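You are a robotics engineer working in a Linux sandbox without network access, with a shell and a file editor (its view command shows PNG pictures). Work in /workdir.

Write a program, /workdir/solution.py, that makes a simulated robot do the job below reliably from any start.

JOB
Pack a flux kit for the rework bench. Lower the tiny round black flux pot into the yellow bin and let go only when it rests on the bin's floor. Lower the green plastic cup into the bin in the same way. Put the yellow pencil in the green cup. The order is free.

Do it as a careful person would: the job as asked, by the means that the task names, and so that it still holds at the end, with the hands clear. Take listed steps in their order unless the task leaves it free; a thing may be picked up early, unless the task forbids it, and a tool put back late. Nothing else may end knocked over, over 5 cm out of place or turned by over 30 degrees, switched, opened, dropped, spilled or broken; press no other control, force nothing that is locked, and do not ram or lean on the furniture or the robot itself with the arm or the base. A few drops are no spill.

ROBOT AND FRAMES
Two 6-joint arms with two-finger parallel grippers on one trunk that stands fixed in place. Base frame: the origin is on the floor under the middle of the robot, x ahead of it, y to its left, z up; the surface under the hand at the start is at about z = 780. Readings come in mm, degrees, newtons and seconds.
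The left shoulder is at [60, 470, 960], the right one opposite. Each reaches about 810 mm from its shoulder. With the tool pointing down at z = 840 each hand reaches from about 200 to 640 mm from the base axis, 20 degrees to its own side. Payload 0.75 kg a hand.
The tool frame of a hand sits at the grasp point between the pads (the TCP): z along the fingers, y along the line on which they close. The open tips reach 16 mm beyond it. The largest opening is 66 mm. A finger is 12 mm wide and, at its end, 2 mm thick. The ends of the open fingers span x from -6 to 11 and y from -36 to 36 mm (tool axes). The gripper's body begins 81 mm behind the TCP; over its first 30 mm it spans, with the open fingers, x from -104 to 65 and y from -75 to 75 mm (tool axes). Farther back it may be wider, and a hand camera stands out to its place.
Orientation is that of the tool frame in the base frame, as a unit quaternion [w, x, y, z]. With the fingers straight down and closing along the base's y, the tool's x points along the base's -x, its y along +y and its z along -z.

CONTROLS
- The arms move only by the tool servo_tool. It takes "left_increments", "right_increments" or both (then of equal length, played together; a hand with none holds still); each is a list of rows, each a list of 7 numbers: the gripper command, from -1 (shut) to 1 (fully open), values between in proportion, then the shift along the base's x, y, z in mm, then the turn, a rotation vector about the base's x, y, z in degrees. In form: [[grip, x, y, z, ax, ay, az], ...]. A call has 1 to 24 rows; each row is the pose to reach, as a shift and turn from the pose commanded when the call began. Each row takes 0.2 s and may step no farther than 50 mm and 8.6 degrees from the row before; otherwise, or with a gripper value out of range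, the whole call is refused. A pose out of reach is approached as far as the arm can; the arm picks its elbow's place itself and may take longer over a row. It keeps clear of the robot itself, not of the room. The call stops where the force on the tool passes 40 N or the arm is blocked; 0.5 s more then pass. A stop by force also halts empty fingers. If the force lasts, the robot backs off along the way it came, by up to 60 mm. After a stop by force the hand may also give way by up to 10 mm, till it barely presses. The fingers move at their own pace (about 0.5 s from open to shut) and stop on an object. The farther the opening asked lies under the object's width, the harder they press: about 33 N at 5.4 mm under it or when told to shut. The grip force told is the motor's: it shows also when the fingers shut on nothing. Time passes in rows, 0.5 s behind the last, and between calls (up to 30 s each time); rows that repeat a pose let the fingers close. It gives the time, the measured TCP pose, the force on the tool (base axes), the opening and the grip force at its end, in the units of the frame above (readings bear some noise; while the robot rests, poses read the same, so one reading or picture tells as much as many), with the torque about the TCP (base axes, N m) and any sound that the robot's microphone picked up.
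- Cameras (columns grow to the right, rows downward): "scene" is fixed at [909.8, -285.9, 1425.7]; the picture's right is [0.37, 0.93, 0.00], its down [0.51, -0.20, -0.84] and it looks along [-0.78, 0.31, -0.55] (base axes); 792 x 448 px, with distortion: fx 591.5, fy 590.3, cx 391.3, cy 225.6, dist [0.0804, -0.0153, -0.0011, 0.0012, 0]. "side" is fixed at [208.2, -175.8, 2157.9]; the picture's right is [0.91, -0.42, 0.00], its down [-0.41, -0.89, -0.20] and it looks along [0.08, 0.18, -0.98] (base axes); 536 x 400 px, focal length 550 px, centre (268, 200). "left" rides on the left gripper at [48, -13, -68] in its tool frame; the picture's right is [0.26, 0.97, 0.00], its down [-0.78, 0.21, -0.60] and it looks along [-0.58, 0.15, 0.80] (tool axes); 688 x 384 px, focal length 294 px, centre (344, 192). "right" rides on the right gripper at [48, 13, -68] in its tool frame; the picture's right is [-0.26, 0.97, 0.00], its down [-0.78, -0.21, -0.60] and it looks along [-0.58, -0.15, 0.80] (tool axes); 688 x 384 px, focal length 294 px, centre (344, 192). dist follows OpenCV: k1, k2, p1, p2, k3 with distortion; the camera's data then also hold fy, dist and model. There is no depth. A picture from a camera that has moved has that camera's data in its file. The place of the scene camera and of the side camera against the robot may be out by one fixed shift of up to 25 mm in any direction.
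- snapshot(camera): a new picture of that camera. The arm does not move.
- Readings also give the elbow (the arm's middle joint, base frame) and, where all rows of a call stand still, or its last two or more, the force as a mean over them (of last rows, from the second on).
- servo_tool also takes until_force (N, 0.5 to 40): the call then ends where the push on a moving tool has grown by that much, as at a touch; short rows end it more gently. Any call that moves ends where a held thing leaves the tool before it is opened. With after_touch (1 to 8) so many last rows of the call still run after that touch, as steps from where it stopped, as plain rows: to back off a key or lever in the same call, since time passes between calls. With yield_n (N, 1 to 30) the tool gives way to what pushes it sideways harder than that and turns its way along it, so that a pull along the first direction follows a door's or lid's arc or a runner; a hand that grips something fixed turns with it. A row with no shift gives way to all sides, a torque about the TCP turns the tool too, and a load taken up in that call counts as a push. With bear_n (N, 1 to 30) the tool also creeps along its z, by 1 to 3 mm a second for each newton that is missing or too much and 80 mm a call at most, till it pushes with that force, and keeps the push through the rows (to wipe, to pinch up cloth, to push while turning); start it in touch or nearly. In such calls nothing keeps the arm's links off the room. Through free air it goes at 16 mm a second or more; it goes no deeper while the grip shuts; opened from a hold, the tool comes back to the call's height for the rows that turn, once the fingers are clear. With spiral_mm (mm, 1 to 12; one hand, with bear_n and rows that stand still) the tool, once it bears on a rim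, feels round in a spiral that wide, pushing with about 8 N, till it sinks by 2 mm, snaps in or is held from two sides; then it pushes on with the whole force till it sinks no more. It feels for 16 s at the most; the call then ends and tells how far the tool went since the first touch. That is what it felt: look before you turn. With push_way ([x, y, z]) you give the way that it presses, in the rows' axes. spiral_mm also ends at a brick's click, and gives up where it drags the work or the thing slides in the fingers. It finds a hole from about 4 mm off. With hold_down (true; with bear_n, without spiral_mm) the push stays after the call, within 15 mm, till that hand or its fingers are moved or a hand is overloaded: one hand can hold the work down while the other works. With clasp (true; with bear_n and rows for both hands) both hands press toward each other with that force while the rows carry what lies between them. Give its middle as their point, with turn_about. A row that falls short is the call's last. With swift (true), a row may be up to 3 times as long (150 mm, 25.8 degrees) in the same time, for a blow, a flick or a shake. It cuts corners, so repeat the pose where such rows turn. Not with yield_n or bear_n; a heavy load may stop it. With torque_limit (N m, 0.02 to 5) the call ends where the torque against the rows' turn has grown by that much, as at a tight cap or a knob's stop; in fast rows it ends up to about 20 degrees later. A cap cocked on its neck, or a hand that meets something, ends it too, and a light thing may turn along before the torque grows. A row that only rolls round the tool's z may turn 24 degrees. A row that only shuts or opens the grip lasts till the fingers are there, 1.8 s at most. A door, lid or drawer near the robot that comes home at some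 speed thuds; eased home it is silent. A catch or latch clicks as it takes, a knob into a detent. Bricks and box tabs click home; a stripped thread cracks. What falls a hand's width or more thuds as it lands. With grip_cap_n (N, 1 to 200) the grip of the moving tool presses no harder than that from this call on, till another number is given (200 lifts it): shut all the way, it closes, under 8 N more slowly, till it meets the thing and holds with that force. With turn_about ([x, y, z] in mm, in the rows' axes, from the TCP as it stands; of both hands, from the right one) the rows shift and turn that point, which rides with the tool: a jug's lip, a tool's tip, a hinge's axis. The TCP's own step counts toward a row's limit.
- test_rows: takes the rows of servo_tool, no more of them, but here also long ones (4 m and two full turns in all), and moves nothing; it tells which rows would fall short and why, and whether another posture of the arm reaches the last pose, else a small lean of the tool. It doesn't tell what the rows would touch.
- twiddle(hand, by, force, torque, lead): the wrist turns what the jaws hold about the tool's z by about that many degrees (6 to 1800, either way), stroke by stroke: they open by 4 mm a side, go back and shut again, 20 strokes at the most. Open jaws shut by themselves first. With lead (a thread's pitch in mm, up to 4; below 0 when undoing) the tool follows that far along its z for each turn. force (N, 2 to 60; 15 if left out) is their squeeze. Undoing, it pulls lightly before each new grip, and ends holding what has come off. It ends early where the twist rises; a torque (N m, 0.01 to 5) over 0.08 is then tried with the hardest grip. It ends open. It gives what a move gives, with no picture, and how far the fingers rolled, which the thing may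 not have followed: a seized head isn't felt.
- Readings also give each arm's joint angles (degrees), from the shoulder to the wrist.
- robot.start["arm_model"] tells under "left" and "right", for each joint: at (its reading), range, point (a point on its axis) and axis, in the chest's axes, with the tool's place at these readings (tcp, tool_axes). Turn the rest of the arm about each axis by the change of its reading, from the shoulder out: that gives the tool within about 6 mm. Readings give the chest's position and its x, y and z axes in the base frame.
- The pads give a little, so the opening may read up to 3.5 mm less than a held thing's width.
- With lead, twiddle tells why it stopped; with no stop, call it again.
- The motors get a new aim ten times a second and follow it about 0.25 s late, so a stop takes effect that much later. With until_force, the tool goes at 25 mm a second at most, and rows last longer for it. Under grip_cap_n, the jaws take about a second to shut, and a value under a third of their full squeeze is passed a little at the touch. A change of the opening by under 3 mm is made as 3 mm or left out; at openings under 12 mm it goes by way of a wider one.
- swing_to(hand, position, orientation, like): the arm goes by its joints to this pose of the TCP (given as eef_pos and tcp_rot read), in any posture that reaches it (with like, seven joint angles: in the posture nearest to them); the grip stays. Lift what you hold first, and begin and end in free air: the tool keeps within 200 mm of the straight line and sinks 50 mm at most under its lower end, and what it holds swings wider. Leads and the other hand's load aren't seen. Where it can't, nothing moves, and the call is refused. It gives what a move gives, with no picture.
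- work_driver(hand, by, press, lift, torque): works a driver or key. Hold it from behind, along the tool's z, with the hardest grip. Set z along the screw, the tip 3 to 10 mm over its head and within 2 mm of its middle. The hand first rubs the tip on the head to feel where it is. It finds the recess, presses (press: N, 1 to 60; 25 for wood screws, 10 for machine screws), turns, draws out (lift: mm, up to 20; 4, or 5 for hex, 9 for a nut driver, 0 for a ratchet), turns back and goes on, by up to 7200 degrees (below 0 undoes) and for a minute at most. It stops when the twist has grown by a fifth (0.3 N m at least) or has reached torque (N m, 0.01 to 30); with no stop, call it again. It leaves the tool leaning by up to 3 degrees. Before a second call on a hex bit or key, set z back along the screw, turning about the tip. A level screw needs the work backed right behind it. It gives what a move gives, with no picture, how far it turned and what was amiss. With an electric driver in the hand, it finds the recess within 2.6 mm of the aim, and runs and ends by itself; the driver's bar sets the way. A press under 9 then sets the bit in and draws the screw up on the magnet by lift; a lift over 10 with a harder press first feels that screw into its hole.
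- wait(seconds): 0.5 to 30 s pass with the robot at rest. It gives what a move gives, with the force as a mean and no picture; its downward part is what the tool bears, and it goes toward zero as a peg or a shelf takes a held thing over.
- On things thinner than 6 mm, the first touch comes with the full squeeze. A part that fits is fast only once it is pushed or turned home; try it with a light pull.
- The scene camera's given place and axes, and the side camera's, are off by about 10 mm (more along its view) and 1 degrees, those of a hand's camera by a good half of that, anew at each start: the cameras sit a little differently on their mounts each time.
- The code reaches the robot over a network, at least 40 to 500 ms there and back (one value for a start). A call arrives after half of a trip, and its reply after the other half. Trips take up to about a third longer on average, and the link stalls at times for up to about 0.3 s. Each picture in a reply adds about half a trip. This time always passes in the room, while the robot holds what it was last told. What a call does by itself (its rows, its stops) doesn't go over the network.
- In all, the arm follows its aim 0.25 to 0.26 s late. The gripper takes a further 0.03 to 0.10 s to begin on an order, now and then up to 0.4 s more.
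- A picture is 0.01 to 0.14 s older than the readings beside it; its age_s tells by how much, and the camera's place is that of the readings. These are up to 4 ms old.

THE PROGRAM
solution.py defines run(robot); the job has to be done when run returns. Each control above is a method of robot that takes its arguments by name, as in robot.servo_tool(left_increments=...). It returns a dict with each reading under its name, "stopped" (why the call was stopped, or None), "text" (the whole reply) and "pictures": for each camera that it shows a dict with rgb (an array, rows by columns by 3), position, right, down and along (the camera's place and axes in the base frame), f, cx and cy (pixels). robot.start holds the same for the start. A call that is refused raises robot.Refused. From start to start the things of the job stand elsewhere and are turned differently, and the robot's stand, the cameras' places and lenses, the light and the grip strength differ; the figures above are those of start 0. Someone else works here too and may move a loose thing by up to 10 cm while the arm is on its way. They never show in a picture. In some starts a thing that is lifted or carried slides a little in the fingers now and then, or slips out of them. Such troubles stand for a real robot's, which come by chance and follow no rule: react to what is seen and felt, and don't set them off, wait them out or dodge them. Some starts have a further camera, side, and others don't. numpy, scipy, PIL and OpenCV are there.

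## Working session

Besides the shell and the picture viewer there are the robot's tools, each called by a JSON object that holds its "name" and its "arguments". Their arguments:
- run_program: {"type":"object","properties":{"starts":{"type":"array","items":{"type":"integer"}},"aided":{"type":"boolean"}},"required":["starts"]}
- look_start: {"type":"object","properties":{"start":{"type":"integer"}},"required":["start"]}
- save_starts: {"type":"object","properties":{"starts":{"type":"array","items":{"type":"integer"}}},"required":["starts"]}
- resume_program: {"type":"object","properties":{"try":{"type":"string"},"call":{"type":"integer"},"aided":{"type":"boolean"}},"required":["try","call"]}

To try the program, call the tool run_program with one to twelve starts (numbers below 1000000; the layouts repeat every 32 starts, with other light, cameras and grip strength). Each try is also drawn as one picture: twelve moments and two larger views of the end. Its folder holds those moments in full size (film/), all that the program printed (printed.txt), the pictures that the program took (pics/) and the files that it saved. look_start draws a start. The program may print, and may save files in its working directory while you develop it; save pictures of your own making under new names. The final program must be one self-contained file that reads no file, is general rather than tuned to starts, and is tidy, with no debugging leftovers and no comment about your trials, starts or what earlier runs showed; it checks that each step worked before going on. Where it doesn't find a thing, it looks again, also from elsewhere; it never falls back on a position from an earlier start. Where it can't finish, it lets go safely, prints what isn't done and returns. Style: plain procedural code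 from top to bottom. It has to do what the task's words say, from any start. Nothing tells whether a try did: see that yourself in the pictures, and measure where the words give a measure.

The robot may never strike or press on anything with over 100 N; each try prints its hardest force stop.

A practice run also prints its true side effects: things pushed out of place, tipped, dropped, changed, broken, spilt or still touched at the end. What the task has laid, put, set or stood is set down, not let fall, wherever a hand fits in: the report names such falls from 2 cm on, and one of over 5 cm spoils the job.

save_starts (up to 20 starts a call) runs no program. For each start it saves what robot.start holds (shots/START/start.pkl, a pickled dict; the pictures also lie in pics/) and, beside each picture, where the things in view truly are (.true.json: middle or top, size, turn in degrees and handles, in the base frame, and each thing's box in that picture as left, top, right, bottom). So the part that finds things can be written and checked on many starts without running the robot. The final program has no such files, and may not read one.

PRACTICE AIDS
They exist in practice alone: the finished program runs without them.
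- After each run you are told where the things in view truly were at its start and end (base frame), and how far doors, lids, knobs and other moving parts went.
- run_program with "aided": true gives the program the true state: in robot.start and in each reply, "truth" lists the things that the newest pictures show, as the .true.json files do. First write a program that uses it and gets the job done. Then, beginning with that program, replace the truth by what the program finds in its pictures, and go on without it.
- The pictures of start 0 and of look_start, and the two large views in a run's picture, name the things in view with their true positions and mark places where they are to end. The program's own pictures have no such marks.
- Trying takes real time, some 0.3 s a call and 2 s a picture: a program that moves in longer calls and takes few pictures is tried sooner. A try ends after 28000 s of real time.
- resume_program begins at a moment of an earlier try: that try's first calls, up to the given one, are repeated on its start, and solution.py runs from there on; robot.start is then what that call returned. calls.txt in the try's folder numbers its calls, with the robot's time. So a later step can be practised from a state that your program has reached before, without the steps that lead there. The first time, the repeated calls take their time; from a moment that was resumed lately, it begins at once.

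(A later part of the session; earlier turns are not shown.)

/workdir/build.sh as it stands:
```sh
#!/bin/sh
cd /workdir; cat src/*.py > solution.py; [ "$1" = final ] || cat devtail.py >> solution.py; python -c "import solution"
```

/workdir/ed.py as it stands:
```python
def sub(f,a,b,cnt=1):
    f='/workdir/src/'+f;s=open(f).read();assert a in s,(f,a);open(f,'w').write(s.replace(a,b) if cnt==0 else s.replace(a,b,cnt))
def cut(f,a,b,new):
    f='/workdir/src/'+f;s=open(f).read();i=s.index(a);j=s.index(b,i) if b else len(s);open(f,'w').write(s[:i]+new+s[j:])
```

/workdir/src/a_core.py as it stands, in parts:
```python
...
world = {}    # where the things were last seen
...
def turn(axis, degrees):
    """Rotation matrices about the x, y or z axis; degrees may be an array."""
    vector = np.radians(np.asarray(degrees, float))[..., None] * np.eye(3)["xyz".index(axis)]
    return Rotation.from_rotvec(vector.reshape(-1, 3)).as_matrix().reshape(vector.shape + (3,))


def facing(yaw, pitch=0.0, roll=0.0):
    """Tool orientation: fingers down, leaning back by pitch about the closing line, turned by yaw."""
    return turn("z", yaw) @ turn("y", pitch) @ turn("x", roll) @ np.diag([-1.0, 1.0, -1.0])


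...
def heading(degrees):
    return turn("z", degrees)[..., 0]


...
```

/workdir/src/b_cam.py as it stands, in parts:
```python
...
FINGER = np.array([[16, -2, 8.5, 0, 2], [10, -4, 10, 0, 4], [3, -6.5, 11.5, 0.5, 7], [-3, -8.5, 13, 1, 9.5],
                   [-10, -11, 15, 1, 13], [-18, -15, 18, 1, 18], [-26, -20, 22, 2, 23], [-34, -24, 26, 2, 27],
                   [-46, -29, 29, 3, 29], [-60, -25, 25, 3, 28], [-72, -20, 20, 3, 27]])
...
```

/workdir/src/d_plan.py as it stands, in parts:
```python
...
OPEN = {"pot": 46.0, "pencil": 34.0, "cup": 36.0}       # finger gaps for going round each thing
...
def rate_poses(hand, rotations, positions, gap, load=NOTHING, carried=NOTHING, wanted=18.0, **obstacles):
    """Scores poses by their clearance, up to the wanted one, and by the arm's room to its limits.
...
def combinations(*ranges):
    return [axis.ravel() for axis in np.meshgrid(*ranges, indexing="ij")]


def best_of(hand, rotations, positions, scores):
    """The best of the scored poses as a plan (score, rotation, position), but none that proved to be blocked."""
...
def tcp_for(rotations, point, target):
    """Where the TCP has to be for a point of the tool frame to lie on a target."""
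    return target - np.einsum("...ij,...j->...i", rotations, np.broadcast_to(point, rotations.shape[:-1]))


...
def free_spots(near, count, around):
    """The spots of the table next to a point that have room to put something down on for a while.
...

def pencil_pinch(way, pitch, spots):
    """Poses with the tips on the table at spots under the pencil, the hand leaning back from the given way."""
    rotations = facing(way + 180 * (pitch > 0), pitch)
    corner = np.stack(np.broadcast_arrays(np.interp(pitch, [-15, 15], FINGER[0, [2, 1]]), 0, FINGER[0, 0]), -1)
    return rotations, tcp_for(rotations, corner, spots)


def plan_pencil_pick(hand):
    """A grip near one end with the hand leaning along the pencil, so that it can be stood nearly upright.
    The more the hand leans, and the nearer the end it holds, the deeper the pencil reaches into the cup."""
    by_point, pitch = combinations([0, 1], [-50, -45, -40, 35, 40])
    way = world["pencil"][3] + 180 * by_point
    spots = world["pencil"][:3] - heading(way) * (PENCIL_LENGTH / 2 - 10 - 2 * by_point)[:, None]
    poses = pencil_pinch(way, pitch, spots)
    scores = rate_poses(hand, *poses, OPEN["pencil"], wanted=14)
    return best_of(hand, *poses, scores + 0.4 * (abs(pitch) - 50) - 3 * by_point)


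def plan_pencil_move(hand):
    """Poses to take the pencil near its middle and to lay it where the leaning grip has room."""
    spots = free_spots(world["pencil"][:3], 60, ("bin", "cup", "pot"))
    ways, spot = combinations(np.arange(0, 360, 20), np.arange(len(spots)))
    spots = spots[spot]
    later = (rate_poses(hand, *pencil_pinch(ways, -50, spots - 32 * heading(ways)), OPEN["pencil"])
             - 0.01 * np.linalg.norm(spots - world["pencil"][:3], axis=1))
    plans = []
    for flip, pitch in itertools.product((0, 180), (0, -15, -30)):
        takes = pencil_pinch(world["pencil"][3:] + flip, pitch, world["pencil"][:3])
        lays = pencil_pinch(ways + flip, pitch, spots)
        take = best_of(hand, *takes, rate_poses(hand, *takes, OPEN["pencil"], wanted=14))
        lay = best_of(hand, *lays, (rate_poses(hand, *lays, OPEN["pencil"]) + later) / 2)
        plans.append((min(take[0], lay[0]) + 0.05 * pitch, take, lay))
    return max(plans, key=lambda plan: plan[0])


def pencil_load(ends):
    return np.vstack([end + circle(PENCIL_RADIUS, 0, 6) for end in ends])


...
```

```bash
cd /workdir && python - <<'E'
from ed import *
d='d_plan.py'
cut(d,'def pencil_pinch','def plan_pencil_pick','''def pencil_pinch(way, pitch, spots, roll=0.0):
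    """Poses with the tips on the table at spots under the pencil, the hand leaning back from the given way."""
    rotations = turn("z", way + 180 * (pitch > 0)) @ turn("x", roll) @ facing(0, pitch)
    corner = np.stack(np.broadcast_arrays(np.interp(pitch, [-15, 15], FINGER[0, [2, 1]]), 0, FINGER[0, 0]), -1)
    return rotations, tcp_for(rotations, corner, spots)


''')
cut(d,'def plan_pencil_move','def pencil_load','''def plan_pencil_move(hand):
    """Plans to take the pencil in whatever way there is room for, and to lay it where the leaning grip has room."""
    spots = free_spots(world["pencil"][:3], 60, ("bin", "cup", "pot"))
    ways, spot = combinations(np.arange(0, 360, 20), np.arange(len(spots)))
    spots = spots[spot]
    later = (rate_poses(hand, *pencil_pinch(ways, -50, spots - 32 * heading(ways)), OPEN["pencil"])
             - 0.01 * np.linalg.norm(spots - world["pencil"][:3], axis=1))
    flip, pitch, roll, along = combinations([0, 180], [-45, -30, -15, 0, 15, 30], [-16, -8, 0, 8, 16], [-26, -13, 0, 13, 26])
    way = world["pencil"][3]
    takes = pencil_pinch(way + flip, pitch, world["pencil"][:3] + along[:, None] * heading(way), roll)
    scores = rate_poses(hand, *takes, OPEN["pencil"], wanted=14) - 0.05 * abs(pitch) - 0.1 * abs(along) - 0.3 * abs(roll)
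    take = best_of(hand, *takes, scores)
    k = np.linalg.norm(takes[1] - take[2], axis=1).argmin()
    lays = pencil_pinch(ways + flip[k], pitch[k], spots + along[k] * heading(ways), roll[k])
    lay = best_of(hand, *lays, (rate_poses(hand, *lays, OPEN["pencil"]) + later) / 2)
    return min(take[0], lay[0]), take, lay


''')
E
python t28.py pencil 0 8 > a.txt & python t28.py pencil 1 12 > b.txt; wait; cat a.txt b.txt
```

```text
8 pencil [412. 189. 780. -47.] (-1, 10) bin gap 137 cup gap 30 clutter 184
pencil 1 of 128
8 pencil [404. 191. 780. -47.] (-1, 7) bin gap 137 cup gap 24 clutter 193
pencil 1 of 192
```

```bash
cd /workdir && ./build.sh
```

```text
(no output)
```

{"name": "run_program", "arguments": {"starts": [16,17,18,19,32,33,34,35,36,37,38,39], "aided": true}}

```text
start 16: the program ran to its end; ended at 640 s after 349 calls; force stops 0; side effects: none; picture: runs/012_start16/film.png
truly, at the start (base frame, mm): flux pot middle [312.0, -285.0, 789.0], turned 177.0 degrees; parts bin middle [414.0, 4.0, 843.0], turned -2.0 degrees; plastic cup middle [311.0, 192.0, 833.0], turned -64.0 degrees; pencil middle [399.0, 229.0, 784.0], turned 121.0 degrees; test jig power switch middle [595.0, 441.0, 827.0], slid to 0.0 (shut 0.0, open 12.0); test jig erase button middle [634.0, 391.0, 821.0], slid to -0.0 (shut 0.0, open 2.0); glue box middle [370.0, -368.0, 789.0], turned -90.0 degrees; test jig test button middle [634.0, 435.0, 821.0], slid to -0.0 (shut 0.0, open 2.0); build list middle [610.0, 43.0, 780.0], its own corners [[568.0, 155.0, 780.0], [539.0, -53.0, 780.0], [653.0, -69.0, 780.0], [682.0, 139.0, 780.0]], 100% lying open
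truly, at the end (base frame, mm): flux pot middle [441.0, -13.0, 793.0], turned -6.0 degrees; parts bin middle [414.0, 4.0, 843.0], turned -2.0 degrees; plastic cup middle [436.0, 39.0, 837.0], turned 45.0 degrees; pencil middle [427.0, 53.0, 831.0], turned 95.0 degrees; glue box middle [370.0, -368.0, 789.0], turned -90.0 degrees; test jig power switch middle [595.0, 441.0, 827.0], slid to 0.0 (shut 0.0, open 12.0)
truly, parts that move: test jig power switch slides from 0 (shut) to 12 (open) mm: 0 at the start, 0 to 0 on the way, 0 at the end; test jig erase button slides from 0 (shut) to 2 (open) mm: -0 at the start, -0 to -0 on the way, -0 at the end; test jig test button slides from 0 (shut) to 2 (open) mm: -0 at the start, -0 to -0 on the way, -0 at the end; top gift box lid turns from 0 (shut) to 150 (open) degrees: -0 at the start, -0 to -0 on the way, -0 at the end; bottom gift box lid turns from 0 (shut) to 150 (open) degrees: -0 at the start, -0 to -0 on the way, -0 at the end; test jig flash button slides from 0 (shut) to 2 (open) mm: -0 at the start, -0 to -0 on the way, -0 at the end; test jig clamp turns from 0 (shut) to 100 (open) degrees: -0 at the start, -0 to -0 on the way, -0 at the end; first part of the stud strap turns from -40 (shut) to 40 (open) degrees: -0.3 at the start, -0.3 to -0.3 on the way, -0.3 at the end
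The flux kit is packed.

start 17: the program ran to its end; ended at 451 s after 280 calls; force stops 0; side effects: none; picture: runs/012_start17/film.png
truly, at the start (base frame, mm): flux pot middle [457.0, -254.0, 789.0], turned 146.0 degrees; parts bin middle [329.0, -33.0, 843.0], turned -51.0 degrees; plastic cup middle [391.0, 160.0, 833.0], turned -60.0 degrees; pencil middle [263.0, 311.0, 784.0], turned 149.0 degrees; glue box middle [320.0, -368.0, 789.0], turned -90.0 degrees; build list middle [560.0, 43.0, 780.0], its own corners [[518.0, 155.0, 780.0], [489.0, -53.0, 780.0], [603.0, -69.0, 780.0], [632.0, 139.0, 780.0]], 100% lying open
truly, at the end (base frame, mm): flux pot middle [337.0, -72.0, 793.0], turned 170.0 degrees; parts bin middle [329.0, -33.0, 843.0], turned -51.0 degrees; plastic cup middle [363.0, -16.0, 837.0], turned 26.0 degrees; pencil middle [363.0, -16.0, 824.0], turned -38.0 degrees; glue box middle [320.0, -368.0, 789.0], turned -90.0 degrees; case back middle [530.0, -470.0, 785.0], turned -90.0 degrees; smudged case back middle [530.0, -518.0, 785.0], turned -90.0 degrees; circuit board middle [535.0, -405.0, 790.0], turned -55.0 degrees; open watch head middle [535.0, -405.0, 789.0], turned -90.0 degrees; circuit board middle [540.0, -350.0, 790.0], turned -90.0 degrees; open watch head middle [540.0, -350.0, 789.0], turned -90.0 degrees
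truly, parts that move: test jig erase button slides from 0 (shut) to 2 (open) mm: -0 at the start, -0 to -0 on the way, -0 at the end; test jig power switch slides from 0 (shut) to 12 (open) mm: 0 at the start, 0 to 0 on the way, 0 at the end; top gift box lid turns from 0 (shut) to 150 (open) degrees: -0 at the start, -0 to -0 on the way, -0 at the end; middle gift box lid turns from 0 (shut) to 150 (open) degrees: -0 at the start, -0 to -0 on the way, -0 at the end; bottom gift box lid turns from 0 (shut) to 150 (open) degrees: -0 at the start, -0 to -0 on the way, -0 at the end; second part of the stud strap turns from -40 (shut) to 40 (open) degrees: -0.1 at the start, -0.1 to -0.1 on the way, -0.1 at the end; test jig test button slides from 0 (shut) to 2 (open) mm: -0 at the start, -0 to -0 on the way, -0 at the end; test jig flash button slides from 0 (shut) to 2 (open) mm: -0 at the start, -0 to -0 on the way, -0 at the end
The flux kit is packed.

start 18: the program ran to its end; ended at 537 s after 321 calls; force stops 0; side effects: none; picture: runs/012_start18/film.png
truly, at the start (base frame, mm): flux pot middle [508.0, -249.0, 789.0], turned 160.0 degrees; parts bin middle [439.0, -76.0, 843.0], turned -176.0 degrees; plastic cup middle [399.0, 235.0, 833.0], turned 17.0 degrees; pencil middle [549.0, 168.0, 784.0], turned -121.0 degrees
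truly, at the end (base frame, mm): flux pot middle [485.0, -79.0, 793.0], turned 74.0 degrees; parts bin middle [437.0, -78.0, 843.0], turned -176.0 degrees; plastic cup middle [441.0, -106.0, 837.0], turned 63.0 degrees; pencil middle [441.0, -106.0, 824.0], turned 112.0 degrees; glue box middle [420.0, -418.0, 789.0], turned -90.0 degrees
truly, parts that move: top gift box lid turns from 0 (shut) to 150 (open) degrees: -0 at the start, -0 to -0 on the way, -0 at the end; middle gift box lid turns from 0 (shut) to 150 (open) degrees: -0 at the start, -0 to -0 on the way, -0 at the end; test jig power switch slides from 0 (shut) to 12 (open) mm: 0 at the start, 0 to 0 on the way, 0 at the end; test jig test button slides from 0 (shut) to 2 (open) mm: -0 at the start, -0 to -0 on the way, -0 at the end; test jig erase button slides from 0 (shut) to 2 (open) mm: -0 at the start, -0 to -0 on the way, -0 at the end; test jig flash button slides from 0 (shut) to 2 (open) mm: -0 at the start, -0 to -0 on the way, -0 at the end; test jig clamp turns from 0 (shut) to 100 (open) degrees: -0 at the start, -0 to -0 on the way, -0 at the end; second part of the stud strap turns from -40 (shut) to 40 (open) degrees: -0.1 at the start, -0.1 to -0.1 on the way, -0.1 at the end
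The flux kit is packed.

start 19: the program ran to its end; ended at 402 s after 264 calls; force stops 0; side effects: none; picture: runs/012_start19/film.png
truly, at the start (base frame, mm): flux pot middle [418.0, -333.0, 789.0], turned 103.0 degrees; parts bin middle [332.0, -119.0, 843.0], turned 174.0 degrees; plastic cup middle [396.0, 87.0, 833.0], turned -2.0 degrees; pencil middle [397.0, 297.0, 784.0], turned -171.0 degrees; glue box middle [370.0, -418.0, 789.0], turned -90.0 degrees
truly, at the end (base frame, mm): flux pot middle [362.0, -124.0, 793.0], turned -165.0 degrees; parts bin middle [332.0, -119.0, 843.0], turned 174.0 degrees; plastic cup middle [336.0, -64.0, 837.0], turned 70.0 degrees; pencil middle [346.0, -74.0, 830.0], turned -24.0 degrees; glue box middle [370.0, -418.0, 789.0], turned -90.0 degrees; circuit board middle [585.0, -455.0, 790.0], turned -55.0 degrees; open watch head middle [585.0, -455.0, 789.0], turned -90.0 degrees; case back middle [580.0, -520.0, 785.0], turned -90.0 degrees; test jig power switch middle [595.0, 391.0, 827.0], slid to 0.0 (shut 0.0, open 12.0)
truly, parts that move: test jig power switch slides from 0 (shut) to 12 (open) mm: 0 at the start, 0 to 0 on the way, 0 at the end; top gift box lid turns from 0 (shut) to 150 (open) degrees: -0 at the start, -0 to -0 on the way, -0 at the end; middle gift box lid turns from 0 (shut) to 150 (open) degrees: -0 at the start, -0 to -0 on the way, -0 at the end; bottom gift box lid turns from 0 (shut) to 150 (open) degrees: -0 at the start, -0 to -0 on the way, -0 at the end; test jig test button slides from 0 (shut) to 2 (open) mm: -0 at the start, -0 to -0 on the way, -0 at the end; test jig erase button slides from 0 (shut) to 2 (open) mm: -0 at the start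, -0 to -0 on the way, -0 at the end; test jig flash button slides from 0 (shut) to 2 (open) mm: -0 at the start, -0 to -0 on the way, -0 at the end; test jig clamp turns from 0 (shut) to 100 (open) degrees: -0 at the start, -0 to -0 on the way, -0 at the end
The flux kit is packed.

start 32: the program ran to its end; ended at 484 s after 308 calls; force stops 0; side effects: none; picture: runs/012_start32/film.png
truly, at the start (base frame, mm): flux pot middle [332.0, -262.0, 789.0], turned -106.0 degrees; parts bin middle [364.0, -55.0, 843.0], turned 160.0 degrees; plastic cup middle [385.0, 213.0, 833.0], turned 149.0 degrees; pencil middle [253.0, 332.0, 784.0], turned -85.0 degrees; build list middle [560.0, 43.0, 780.0], its own corners [[518.0, 155.0, 780.0], [489.0, -53.0, 780.0], [603.0, -69.0, 780.0], [632.0, 139.0, 780.0]], 100% lying open; test jig power switch middle [545.0, 441.0, 827.0], slid to 0.0 (shut 0.0, open 12.0); glue box middle [320.0, -368.0, 789.0], turned -90.0 degrees; test jig erase button middle [584.0, 391.0, 821.0], slid to -0.0 (shut 0.0, open 2.0)
truly, at the end (base frame, mm): flux pot middle [393.0, -73.0, 793.0], turned 110.0 degrees; parts bin middle [364.0, -55.0, 843.0], turned 160.0 degrees; plastic cup middle [346.0, -98.0, 837.0], turned 170.0 degrees; pencil middle [345.0, -98.0, 824.0], turned -111.0 degrees; glue box middle [320.0, -368.0, 789.0], turned -90.0 degrees; test jig power switch middle [545.0, 441.0, 827.0], slid to 0.0 (shut 0.0, open 12.0); circuit board middle [535.0, -405.0, 790.0], turned -55.0 degrees; open watch head middle [535.0, -405.0, 789.0], turned -90.0 degrees; circuit board middle [540.0, -350.0, 790.0], turned -90.0 degrees; open watch head middle [540.0, -350.0, 789.0], turned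 -90.0 degrees
truly, parts that move: test jig power switch slides from 0 (shut) to 12 (open) mm: 0 at the start, 0 to 0 on the way, 0 at the end; test jig erase button slides from 0 (shut) to 2 (open) mm: -0 at the start, -0 to -0 on the way, -0 at the end; test jig flash button slides from 0 (shut) to 2 (open) mm: -0 at the start, -0 to -0 on the way, -0 at the end; test jig test button slides from 0 (shut) to 2 (open) mm: -0 at the start, -0 to -0 on the way, -0 at the end; top gift box lid turns from 0 (shut) to 150 (open) degrees: -0 at the start, -0 to -0 on the way, -0 at the end; bottom gift box lid turns from 0 (shut) to 150 (open) degrees: -0 at the start, -0 to -0 on the way, -0 at the end; test jig clamp turns from 0 (shut) to 100 (open) degrees: -0 at the start, -0 to -0 on the way, -0 at the end; second part of the stud strap turns from -40 (shut) to 40 (open) degrees: -0.1 at the start, -0.1 to -0.1 on the way, -0.1 at the end
The flux kit is packed.

start 33: the program ran to its end; ended at 382 s after 243 calls; force stops 0; side effects: none; picture: runs/012_start33/film.png
truly, at the start (base frame, mm): flux pot middle [505.0, -410.0, 789.0], turned 106.0 degrees; parts bin middle [372.0, -121.0, 843.0], turned -140.0 degrees; plastic cup middle [389.0, 97.0, 833.0], turned 180.0 degrees; pencil middle [355.0, 288.0, 784.0], turned -123.0 degrees
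truly, at the end (base frame, mm): flux pot middle [402.0, -103.0, 793.0], turned 175.0 degrees; parts bin middle [372.0, -121.0, 843.0], turned -140.0 degrees; plastic cup middle [342.0, -75.0, 837.0], turned -64.0 degrees; pencil middle [342.0, -74.0, 824.0], turned -65.0 degrees; glue box middle [370.0, -418.0, 789.0], turned -90.0 degrees; test jig power switch middle [595.0, 391.0, 827.0], slid to 0.0 (shut 0.0, open 12.0)
truly, parts that move: top gift box lid turns from 0 (shut) to 150 (open) degrees: -0 at the start, -0 to -0 on the way, -0 at the end; test jig power switch slides from 0 (shut) to 12 (open) mm: 0 at the start, 0 to 0 on the way, 0 at the end; middle gift box lid turns from 0 (shut) to 150 (open) degrees: -0 at the start, -0 to -0 on the way, -0 at the end; bottom gift box lid turns from 0 (shut) to 150 (open) degrees: -0 at the start, -0 to -0 on the way, -0 at the end; test jig erase button slides from 0 (shut) to 2 (open) mm: -0 at the start, -0 to -0 on the way, -0 at the end; test jig test button slides from 0 (shut) to 2 (open) mm: -0 at the start, -0 to -0 on the way, -0 at the end; test jig flash button slides from 0 (shut) to 2 (open) mm: -0 at the start, -0 to -0 on the way, -0 at the end; test jig clamp turns from 0 (shut) to 100 (open) degrees: -0 at the start, -0 to -0 on the way, -0 at the end
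The flux kit is packed.

start 34: the program ran to its end; ended at 466 s after 271 calls; force stops 1, the hardest at 40 N; side effects: none; picture: runs/012_start34/film.png
truly, at the start (base frame, mm): flux pot middle [331.0, -246.0, 789.0], turned 135.0 degrees; parts bin middle [366.0, -83.0, 843.0], turned 107.0 degrees; plastic cup middle [406.0, 77.0, 833.0], turned -1.0 degrees; pencil middle [378.0, 248.0, 784.0], turned -94.0 degrees; glue box middle [370.0, -418.0, 789.0], turned -90.0 degrees
truly, at the end (base frame, mm): flux pot middle [373.0, -114.0, 793.0], turned 153.0 degrees; parts bin middle [366.0, -83.0, 843.0], turned 107.0 degrees; plastic cup middle [420.0, -75.0, 837.0], turned 2.0 degrees; pencil middle [419.0, -76.0, 824.0], turned 108.0 degrees; glue box middle [370.0, -418.0, 789.0], turned -90.0 degrees; circuit board middle [585.0, -455.0, 790.0], turned -55.0 degrees
truly, parts that move: test jig power switch slides from 0 (shut) to 12 (open) mm: 0 at the start, 0 to 0 on the way, 0 at the end; top gift box lid turns from 0 (shut) to 150 (open) degrees: -0 at the start, -0 to -0 on the way, -0 at the end; bottom gift box lid turns from 0 (shut) to 150 (open) degrees: -0 at the start, -0 to -0 on the way, -0 at the end; test jig test button slides from 0 (shut) to 2 (open) mm: -0 at the start, -0 to -0 on the way, -0 at the end; test jig erase button slides from 0 (shut) to 2 (open) mm: -0 at the start, -0 to -0 on the way, -0 at the end; test jig flash button slides from 0 (shut) to 2 (open) mm: -0 at the start, -0 to -0 on the way, -0 at the end; test jig clamp turns from 0 (shut) to 100 (open) degrees: -0 at the start, -0 to -0 on the way, -0 at the end; charger power switch slides from 0 (shut) to 12 (open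) mm: 0 at the start, 0 to 0 on the way, 0 at the end
The flux kit is packed.

start 35: the program ran to its end; ended at 502 s after 344 calls; force stops 0; side effects: none; picture: runs/012_start35/film.png
truly, at the start (base frame, mm): flux pot middle [320.0, -306.0, 789.0], turned 156.0 degrees; parts bin middle [415.0, -122.0, 843.0], turned 159.0 degrees; plastic cup middle [438.0, 100.0, 833.0], turned 49.0 degrees; pencil middle [303.0, 350.0, 784.0], turned 57.0 degrees
truly, at the end (base frame, mm): flux pot middle [445.0, -141.0, 793.0], turned 10.0 degrees; parts bin middle [415.0, -122.0, 843.0], turned 159.0 degrees; plastic cup middle [445.0, -74.0, 837.0], turned 80.0 degrees; pencil middle [447.0, -77.0, 824.0], turned -162.0 degrees; glue box middle [370.0, -418.0, 789.0], turned -90.0 degrees; test jig power switch middle [595.0, 391.0, 827.0], slid to 0.0 (shut 0.0, open 12.0)
truly, parts that move: test jig power switch slides from 0 (shut) to 12 (open) mm: 0 at the start, 0 to 0 on the way, 0 at the end; top gift box lid turns from 0 (shut) to 150 (open) degrees: -0 at the start, -0 to -0 on the way, -0 at the end; middle gift box lid turns from 0 (shut) to 150 (open) degrees: -0 at the start, -0 to -0 on the way, -0 at the end; bottom gift box lid turns from 0 (shut) to 150 (open) degrees: -0 at the start, -0 to -0 on the way, -0 at the end; test jig test button slides from 0 (shut) to 2 (open) mm: -0 at the start, -0 to -0 on the way, -0 at the end; test jig erase button slides from 0 (shut) to 2 (open) mm: -0 at the start, -0 to -0 on the way, -0 at the end; test jig flash button slides from 0 (shut) to 2 (open) mm: -0 at the start, -0 to -0 on the way, -0 at the end; test jig clamp turns from 0 (shut) to 100 (open) degrees: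 -0 at the start, -0 to -0 on the way, -0 at the end
The flux kit is packed.

start 36: the program ran to its end; ended at 380 s after 246 calls; force stops 0; side effects: none; picture: runs/012_start36/film.png
truly, at the start (base frame, mm): flux pot middle [361.0, -214.0, 789.0], turned 133.0 degrees; parts bin middle [447.0, -23.0, 843.0], turned -88.0 degrees; plastic cup middle [404.0, 150.0, 833.0], turned -63.0 degrees; pencil middle [369.0, 305.0, 784.0], turned -54.0 degrees; glue box middle [420.0, -368.0, 789.0], turned -90.0 degrees
truly, at the end (base frame, mm): flux pot middle [434.0, 22.0, 793.0], turned 85.0 degrees; parts bin middle [447.0, -23.0, 843.0], turned -88.0 degrees; plastic cup middle [483.0, -19.0, 837.0], turned 21.0 degrees; pencil middle [484.0, -20.0, 824.0], turned 71.0 degrees; glue box middle [420.0, -368.0, 789.0], turned -90.0 degrees
truly, parts that move: top gift box lid turns from 0 (shut) to 150 (open) degrees: -0 at the start, -0 to -0 on the way, -0 at the end; middle gift box lid turns from 0 (shut) to 150 (open) degrees: -0 at the start, -0 to -0 on the way, -0 at the end; test jig power switch slides from 0 (shut) to 12 (open) mm: 0 at the start, 0 to 0 on the way, 0 at the end; test jig erase button slides from 0 (shut) to 2 (open) mm: -0 at the start, -0 to -0 on the way, -0 at the end; test jig test button slides from 0 (shut) to 2 (open) mm: -0 at the start, -0 to -0 on the way, -0 at the end; test jig flash button slides from 0 (shut) to 2 (open) mm: -0 at the start, -0 to -0 on the way, -0 at the end; test jig clamp turns from 0 (shut) to 100 (open) degrees: -0 at the start, -0 to -0 on the way, -0 at the end; first part of the stud strap turns from -40 (shut) to 40 (open) degrees: -0.3 at the start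, -0.3 to -0.3 on the way, -0.3 at the end
The flux kit is packed.

start 37: the program ran to its end; ended at 417 s after 248 calls; force stops 0; side effects: none; picture: runs/012_start37/film.png
truly, at the start (base frame, mm): flux pot middle [456.0, -379.0, 789.0], turned -22.0 degrees; parts bin middle [355.0, -133.0, 843.0], turned -173.0 degrees; plastic cup middle [350.0, 90.0, 833.0], turned -20.0 degrees; pencil middle [256.0, 325.0, 784.0], turned 137.0 degrees; glue box middle [320.0, -418.0, 789.0], turned -90.0 degrees; build list middle [560.0, -7.0, 780.0], its own corners [[518.0, 105.0, 780.0], [489.0, -103.0, 780.0], [603.0, -119.0, 780.0], [632.0, 89.0, 780.0]], 100% lying open
truly, at the end (base frame, mm): flux pot middle [390.0, -132.0, 793.0], turned 24.0 degrees; parts bin middle [355.0, -133.0, 843.0], turned -173.0 degrees; plastic cup middle [360.0, -174.0, 837.0], turned -90.0 degrees; pencil middle [361.0, -171.0, 824.0], turned -35.0 degrees; glue box middle [320.0, -418.0, 789.0], turned -90.0 degrees; circuit board middle [535.0, -455.0, 790.0], turned -55.0 degrees; open watch head middle [535.0, -455.0, 789.0], turned -90.0 degrees; case back middle [530.0, -520.0, 785.0], turned -90.0 degrees; test jig power switch middle [545.0, 391.0, 827.0], slid to 0.0 (shut 0.0, open 12.0); circuit board middle [540.0, -400.0, 790.0], turned -90.0 degrees; open watch head middle [540.0, -400.0, 789.0], turned -90.0 degrees; smudged case back middle [530.0, -568.0, 785.0], turned -90.0 degrees; test jig flash button middle [584.0, 429.0, 821.0], slid to -0.0 (shut 0.0, open 2.0); test jig test button middle [584.0, 385.0, 821.0], slid to -0.0 (shut 0.0, open 2.0); soldering mat middle [585.0, -475.0, 782.0], turned -90.0 degrees
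truly, parts that move: test jig power switch slides from 0 (shut) to 12 (open) mm: 0 at the start, 0 to 0 on the way, 0 at the end; test jig flash button slides from 0 (shut) to 2 (open) mm: -0 at the start, -0 to -0 on the way, -0 at the end; test jig test button slides from 0 (shut) to 2 (open) mm: -0 at the start, -0 to -0 on the way, -0 at the end; top gift box lid turns from 0 (shut) to 150 (open) degrees: -0 at the start, -0 to -0 on the way, -0 at the end; bottom gift box lid turns from 0 (shut) to 150 (open) degrees: -0 at the start, -0 to -0 on the way, -0 at the end; first part of the holed strap turns from -40 (shut) to 40 (open) degrees: 0.3 at the start, 0.3 to 0.3 on the way, 0.3 at the end; middle gift box lid turns from 0 (shut) to 150 (open) degrees: -0 at the start, -0 to -0 on the way, -0 at the end; test jig erase button slides from 0 (shut) to 2 (open) mm: -0 at the start, -0 to -0 on the way, -0 at the end
The flux kit is packed.

start 38: the program ran to its end; ended at 550 s after 341 calls; force stops 0; side effects: none; picture: runs/012_start38/film.png
truly, at the start (base frame, mm): flux pot middle [313.0, -256.0, 789.0], turned -45.0 degrees; parts bin middle [304.0, -102.0, 843.0], turned -1.0 degrees; plastic cup middle [292.0, 91.0, 833.0], turned 44.0 degrees; pencil middle [250.0, 331.0, 784.0], turned 112.0 degrees; test jig power switch middle [545.0, 341.0, 827.0], slid to 0.0 (shut 0.0, open 12.0); test jig erase button middle [584.0, 291.0, 821.0], slid to -0.0 (shut 0.0, open 2.0); build list middle [560.0, -57.0, 780.0], its own corners [[518.0, 55.0, 780.0], [489.0, -153.0, 780.0], [603.0, -169.0, 780.0], [632.0, 39.0, 780.0]], 100% lying open; test jig test button middle [584.0, 335.0, 821.0], slid to -0.0 (shut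 0.0, open 2.0)
truly, at the end (base frame, mm): flux pot middle [345.0, -119.0, 793.0], turned -145.0 degrees; parts bin middle [304.0, -102.0, 843.0], turned -1.0 degrees; plastic cup middle [313.0, -58.0, 837.0], turned 118.0 degrees; pencil middle [316.0, -59.0, 824.0], turned 88.0 degrees; glue box middle [320.0, -468.0, 789.0], turned -90.0 degrees; test jig power switch middle [545.0, 341.0, 827.0], slid to 0.0 (shut 0.0, open 12.0); circuit board middle [535.0, -505.0, 790.0], turned -55.0 degrees; circuit board middle [540.0, -450.0, 790.0], turned -90.0 degrees; open watch head middle [535.0, -505.0, 789.0], turned -90.0 degrees; open watch head middle [540.0, -450.0, 789.0], turned -90.0 degrees; test jig flash button middle [584.0, 379.0, 821.0], slid to -0.0 (shut 0.0, open 2.0); case back middle [530.0, -570.0, 785.0], turned -90.0 degrees; charger middle [565.0, 565.0, 797.0], turned -90.0 degrees; test jig test button middle [584.0, 335.0, 821.0], slid to -0.0 (shut 0.0, open 2.0)
truly, parts that move: test jig power switch slides from 0 (shut) to 12 (open) mm: 0 at the start, 0 to 0 on the way, 0 at the end; test jig erase button slides from 0 (shut) to 2 (open) mm: -0 at the start, -0 to -0 on the way, -0 at the end; test jig test button slides from 0 (shut) to 2 (open) mm: -0 at the start, -0 to -0 on the way, -0 at the end; charger power switch slides from 0 (shut) to 12 (open) mm: 0 at the start, 0 to 0 on the way, 0 at the end; test jig flash button slides from 0 (shut) to 2 (open) mm: -0 at the start, -0 to -0 on the way, -0 at the end; top gift box lid turns from 0 (shut) to 150 (open) degrees: -0 at the start, -0 to -0 on the way, -0 at the end; middle gift box lid turns from 0 (shut) to 150 (open) degrees: -0 at the start, -0 to -0 on the way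, -0 at the end; bottom gift box lid turns from 0 (shut) to 150 (open) degrees: -0 at the start, -0 to -0 on the way, -0 at the end
The flux kit is packed.

start 39: the program ran to its end; ended at 402 s after 249 calls; force stops 0; side effects: none; picture: runs/012_start39/film.png
truly, at the start (base frame, mm): flux pot middle [454.0, -302.0, 789.0], turned -141.0 degrees; parts bin middle [409.0, -85.0, 843.0], turned -8.0 degrees; plastic cup middle [358.0, 148.0, 833.0], turned -63.0 degrees; pencil middle [470.0, 269.0, 784.0], turned -128.0 degrees
truly, at the end (base frame, mm): flux pot middle [436.0, -106.0, 793.0], turned 68.0 degrees; parts bin middle [409.0, -85.0, 843.0], turned -8.0 degrees; plastic cup middle [419.0, -40.0, 837.0], turned -14.0 degrees; pencil middle [417.0, -39.0, 824.0], turned -96.0 degrees; glue box middle [370.0, -418.0, 789.0], turned -90.0 degrees; test jig power switch middle [595.0, 391.0, 827.0], slid to 0.0 (shut 0.0, open 12.0)
truly, parts that move: test jig power switch slides from 0 (shut) to 12 (open) mm: 0 at the start, 0 to 0 on the way, 0 at the end; top gift box lid turns from 0 (shut) to 150 (open) degrees: -0 at the start, -0 to -0 on the way, -0 at the end; middle gift box lid turns from 0 (shut) to 150 (open) degrees: -0 at the start, -0 to -0 on the way, -0 at the end; bottom gift box lid turns from 0 (shut) to 150 (open) degrees: -0 at the start, -0 to -0 on the way, -0 at the end; test jig test button slides from 0 (shut) to 2 (open) mm: -0 at the start, -0 to -0 on the way, -0 at the end; test jig erase button slides from 0 (shut) to 2 (open) mm: -0 at the start, -0 to -0 on the way, -0 at the end; test jig flash button slides from 0 (shut) to 2 (open) mm: -0 at the start, -0 to -0 on the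 way, -0 at the end; test jig clamp turns from 0 (shut) to 100 (open) degrees: -0 at the start, -0 to -0 on the way, -0 at the end
The flux kit is packed.
```

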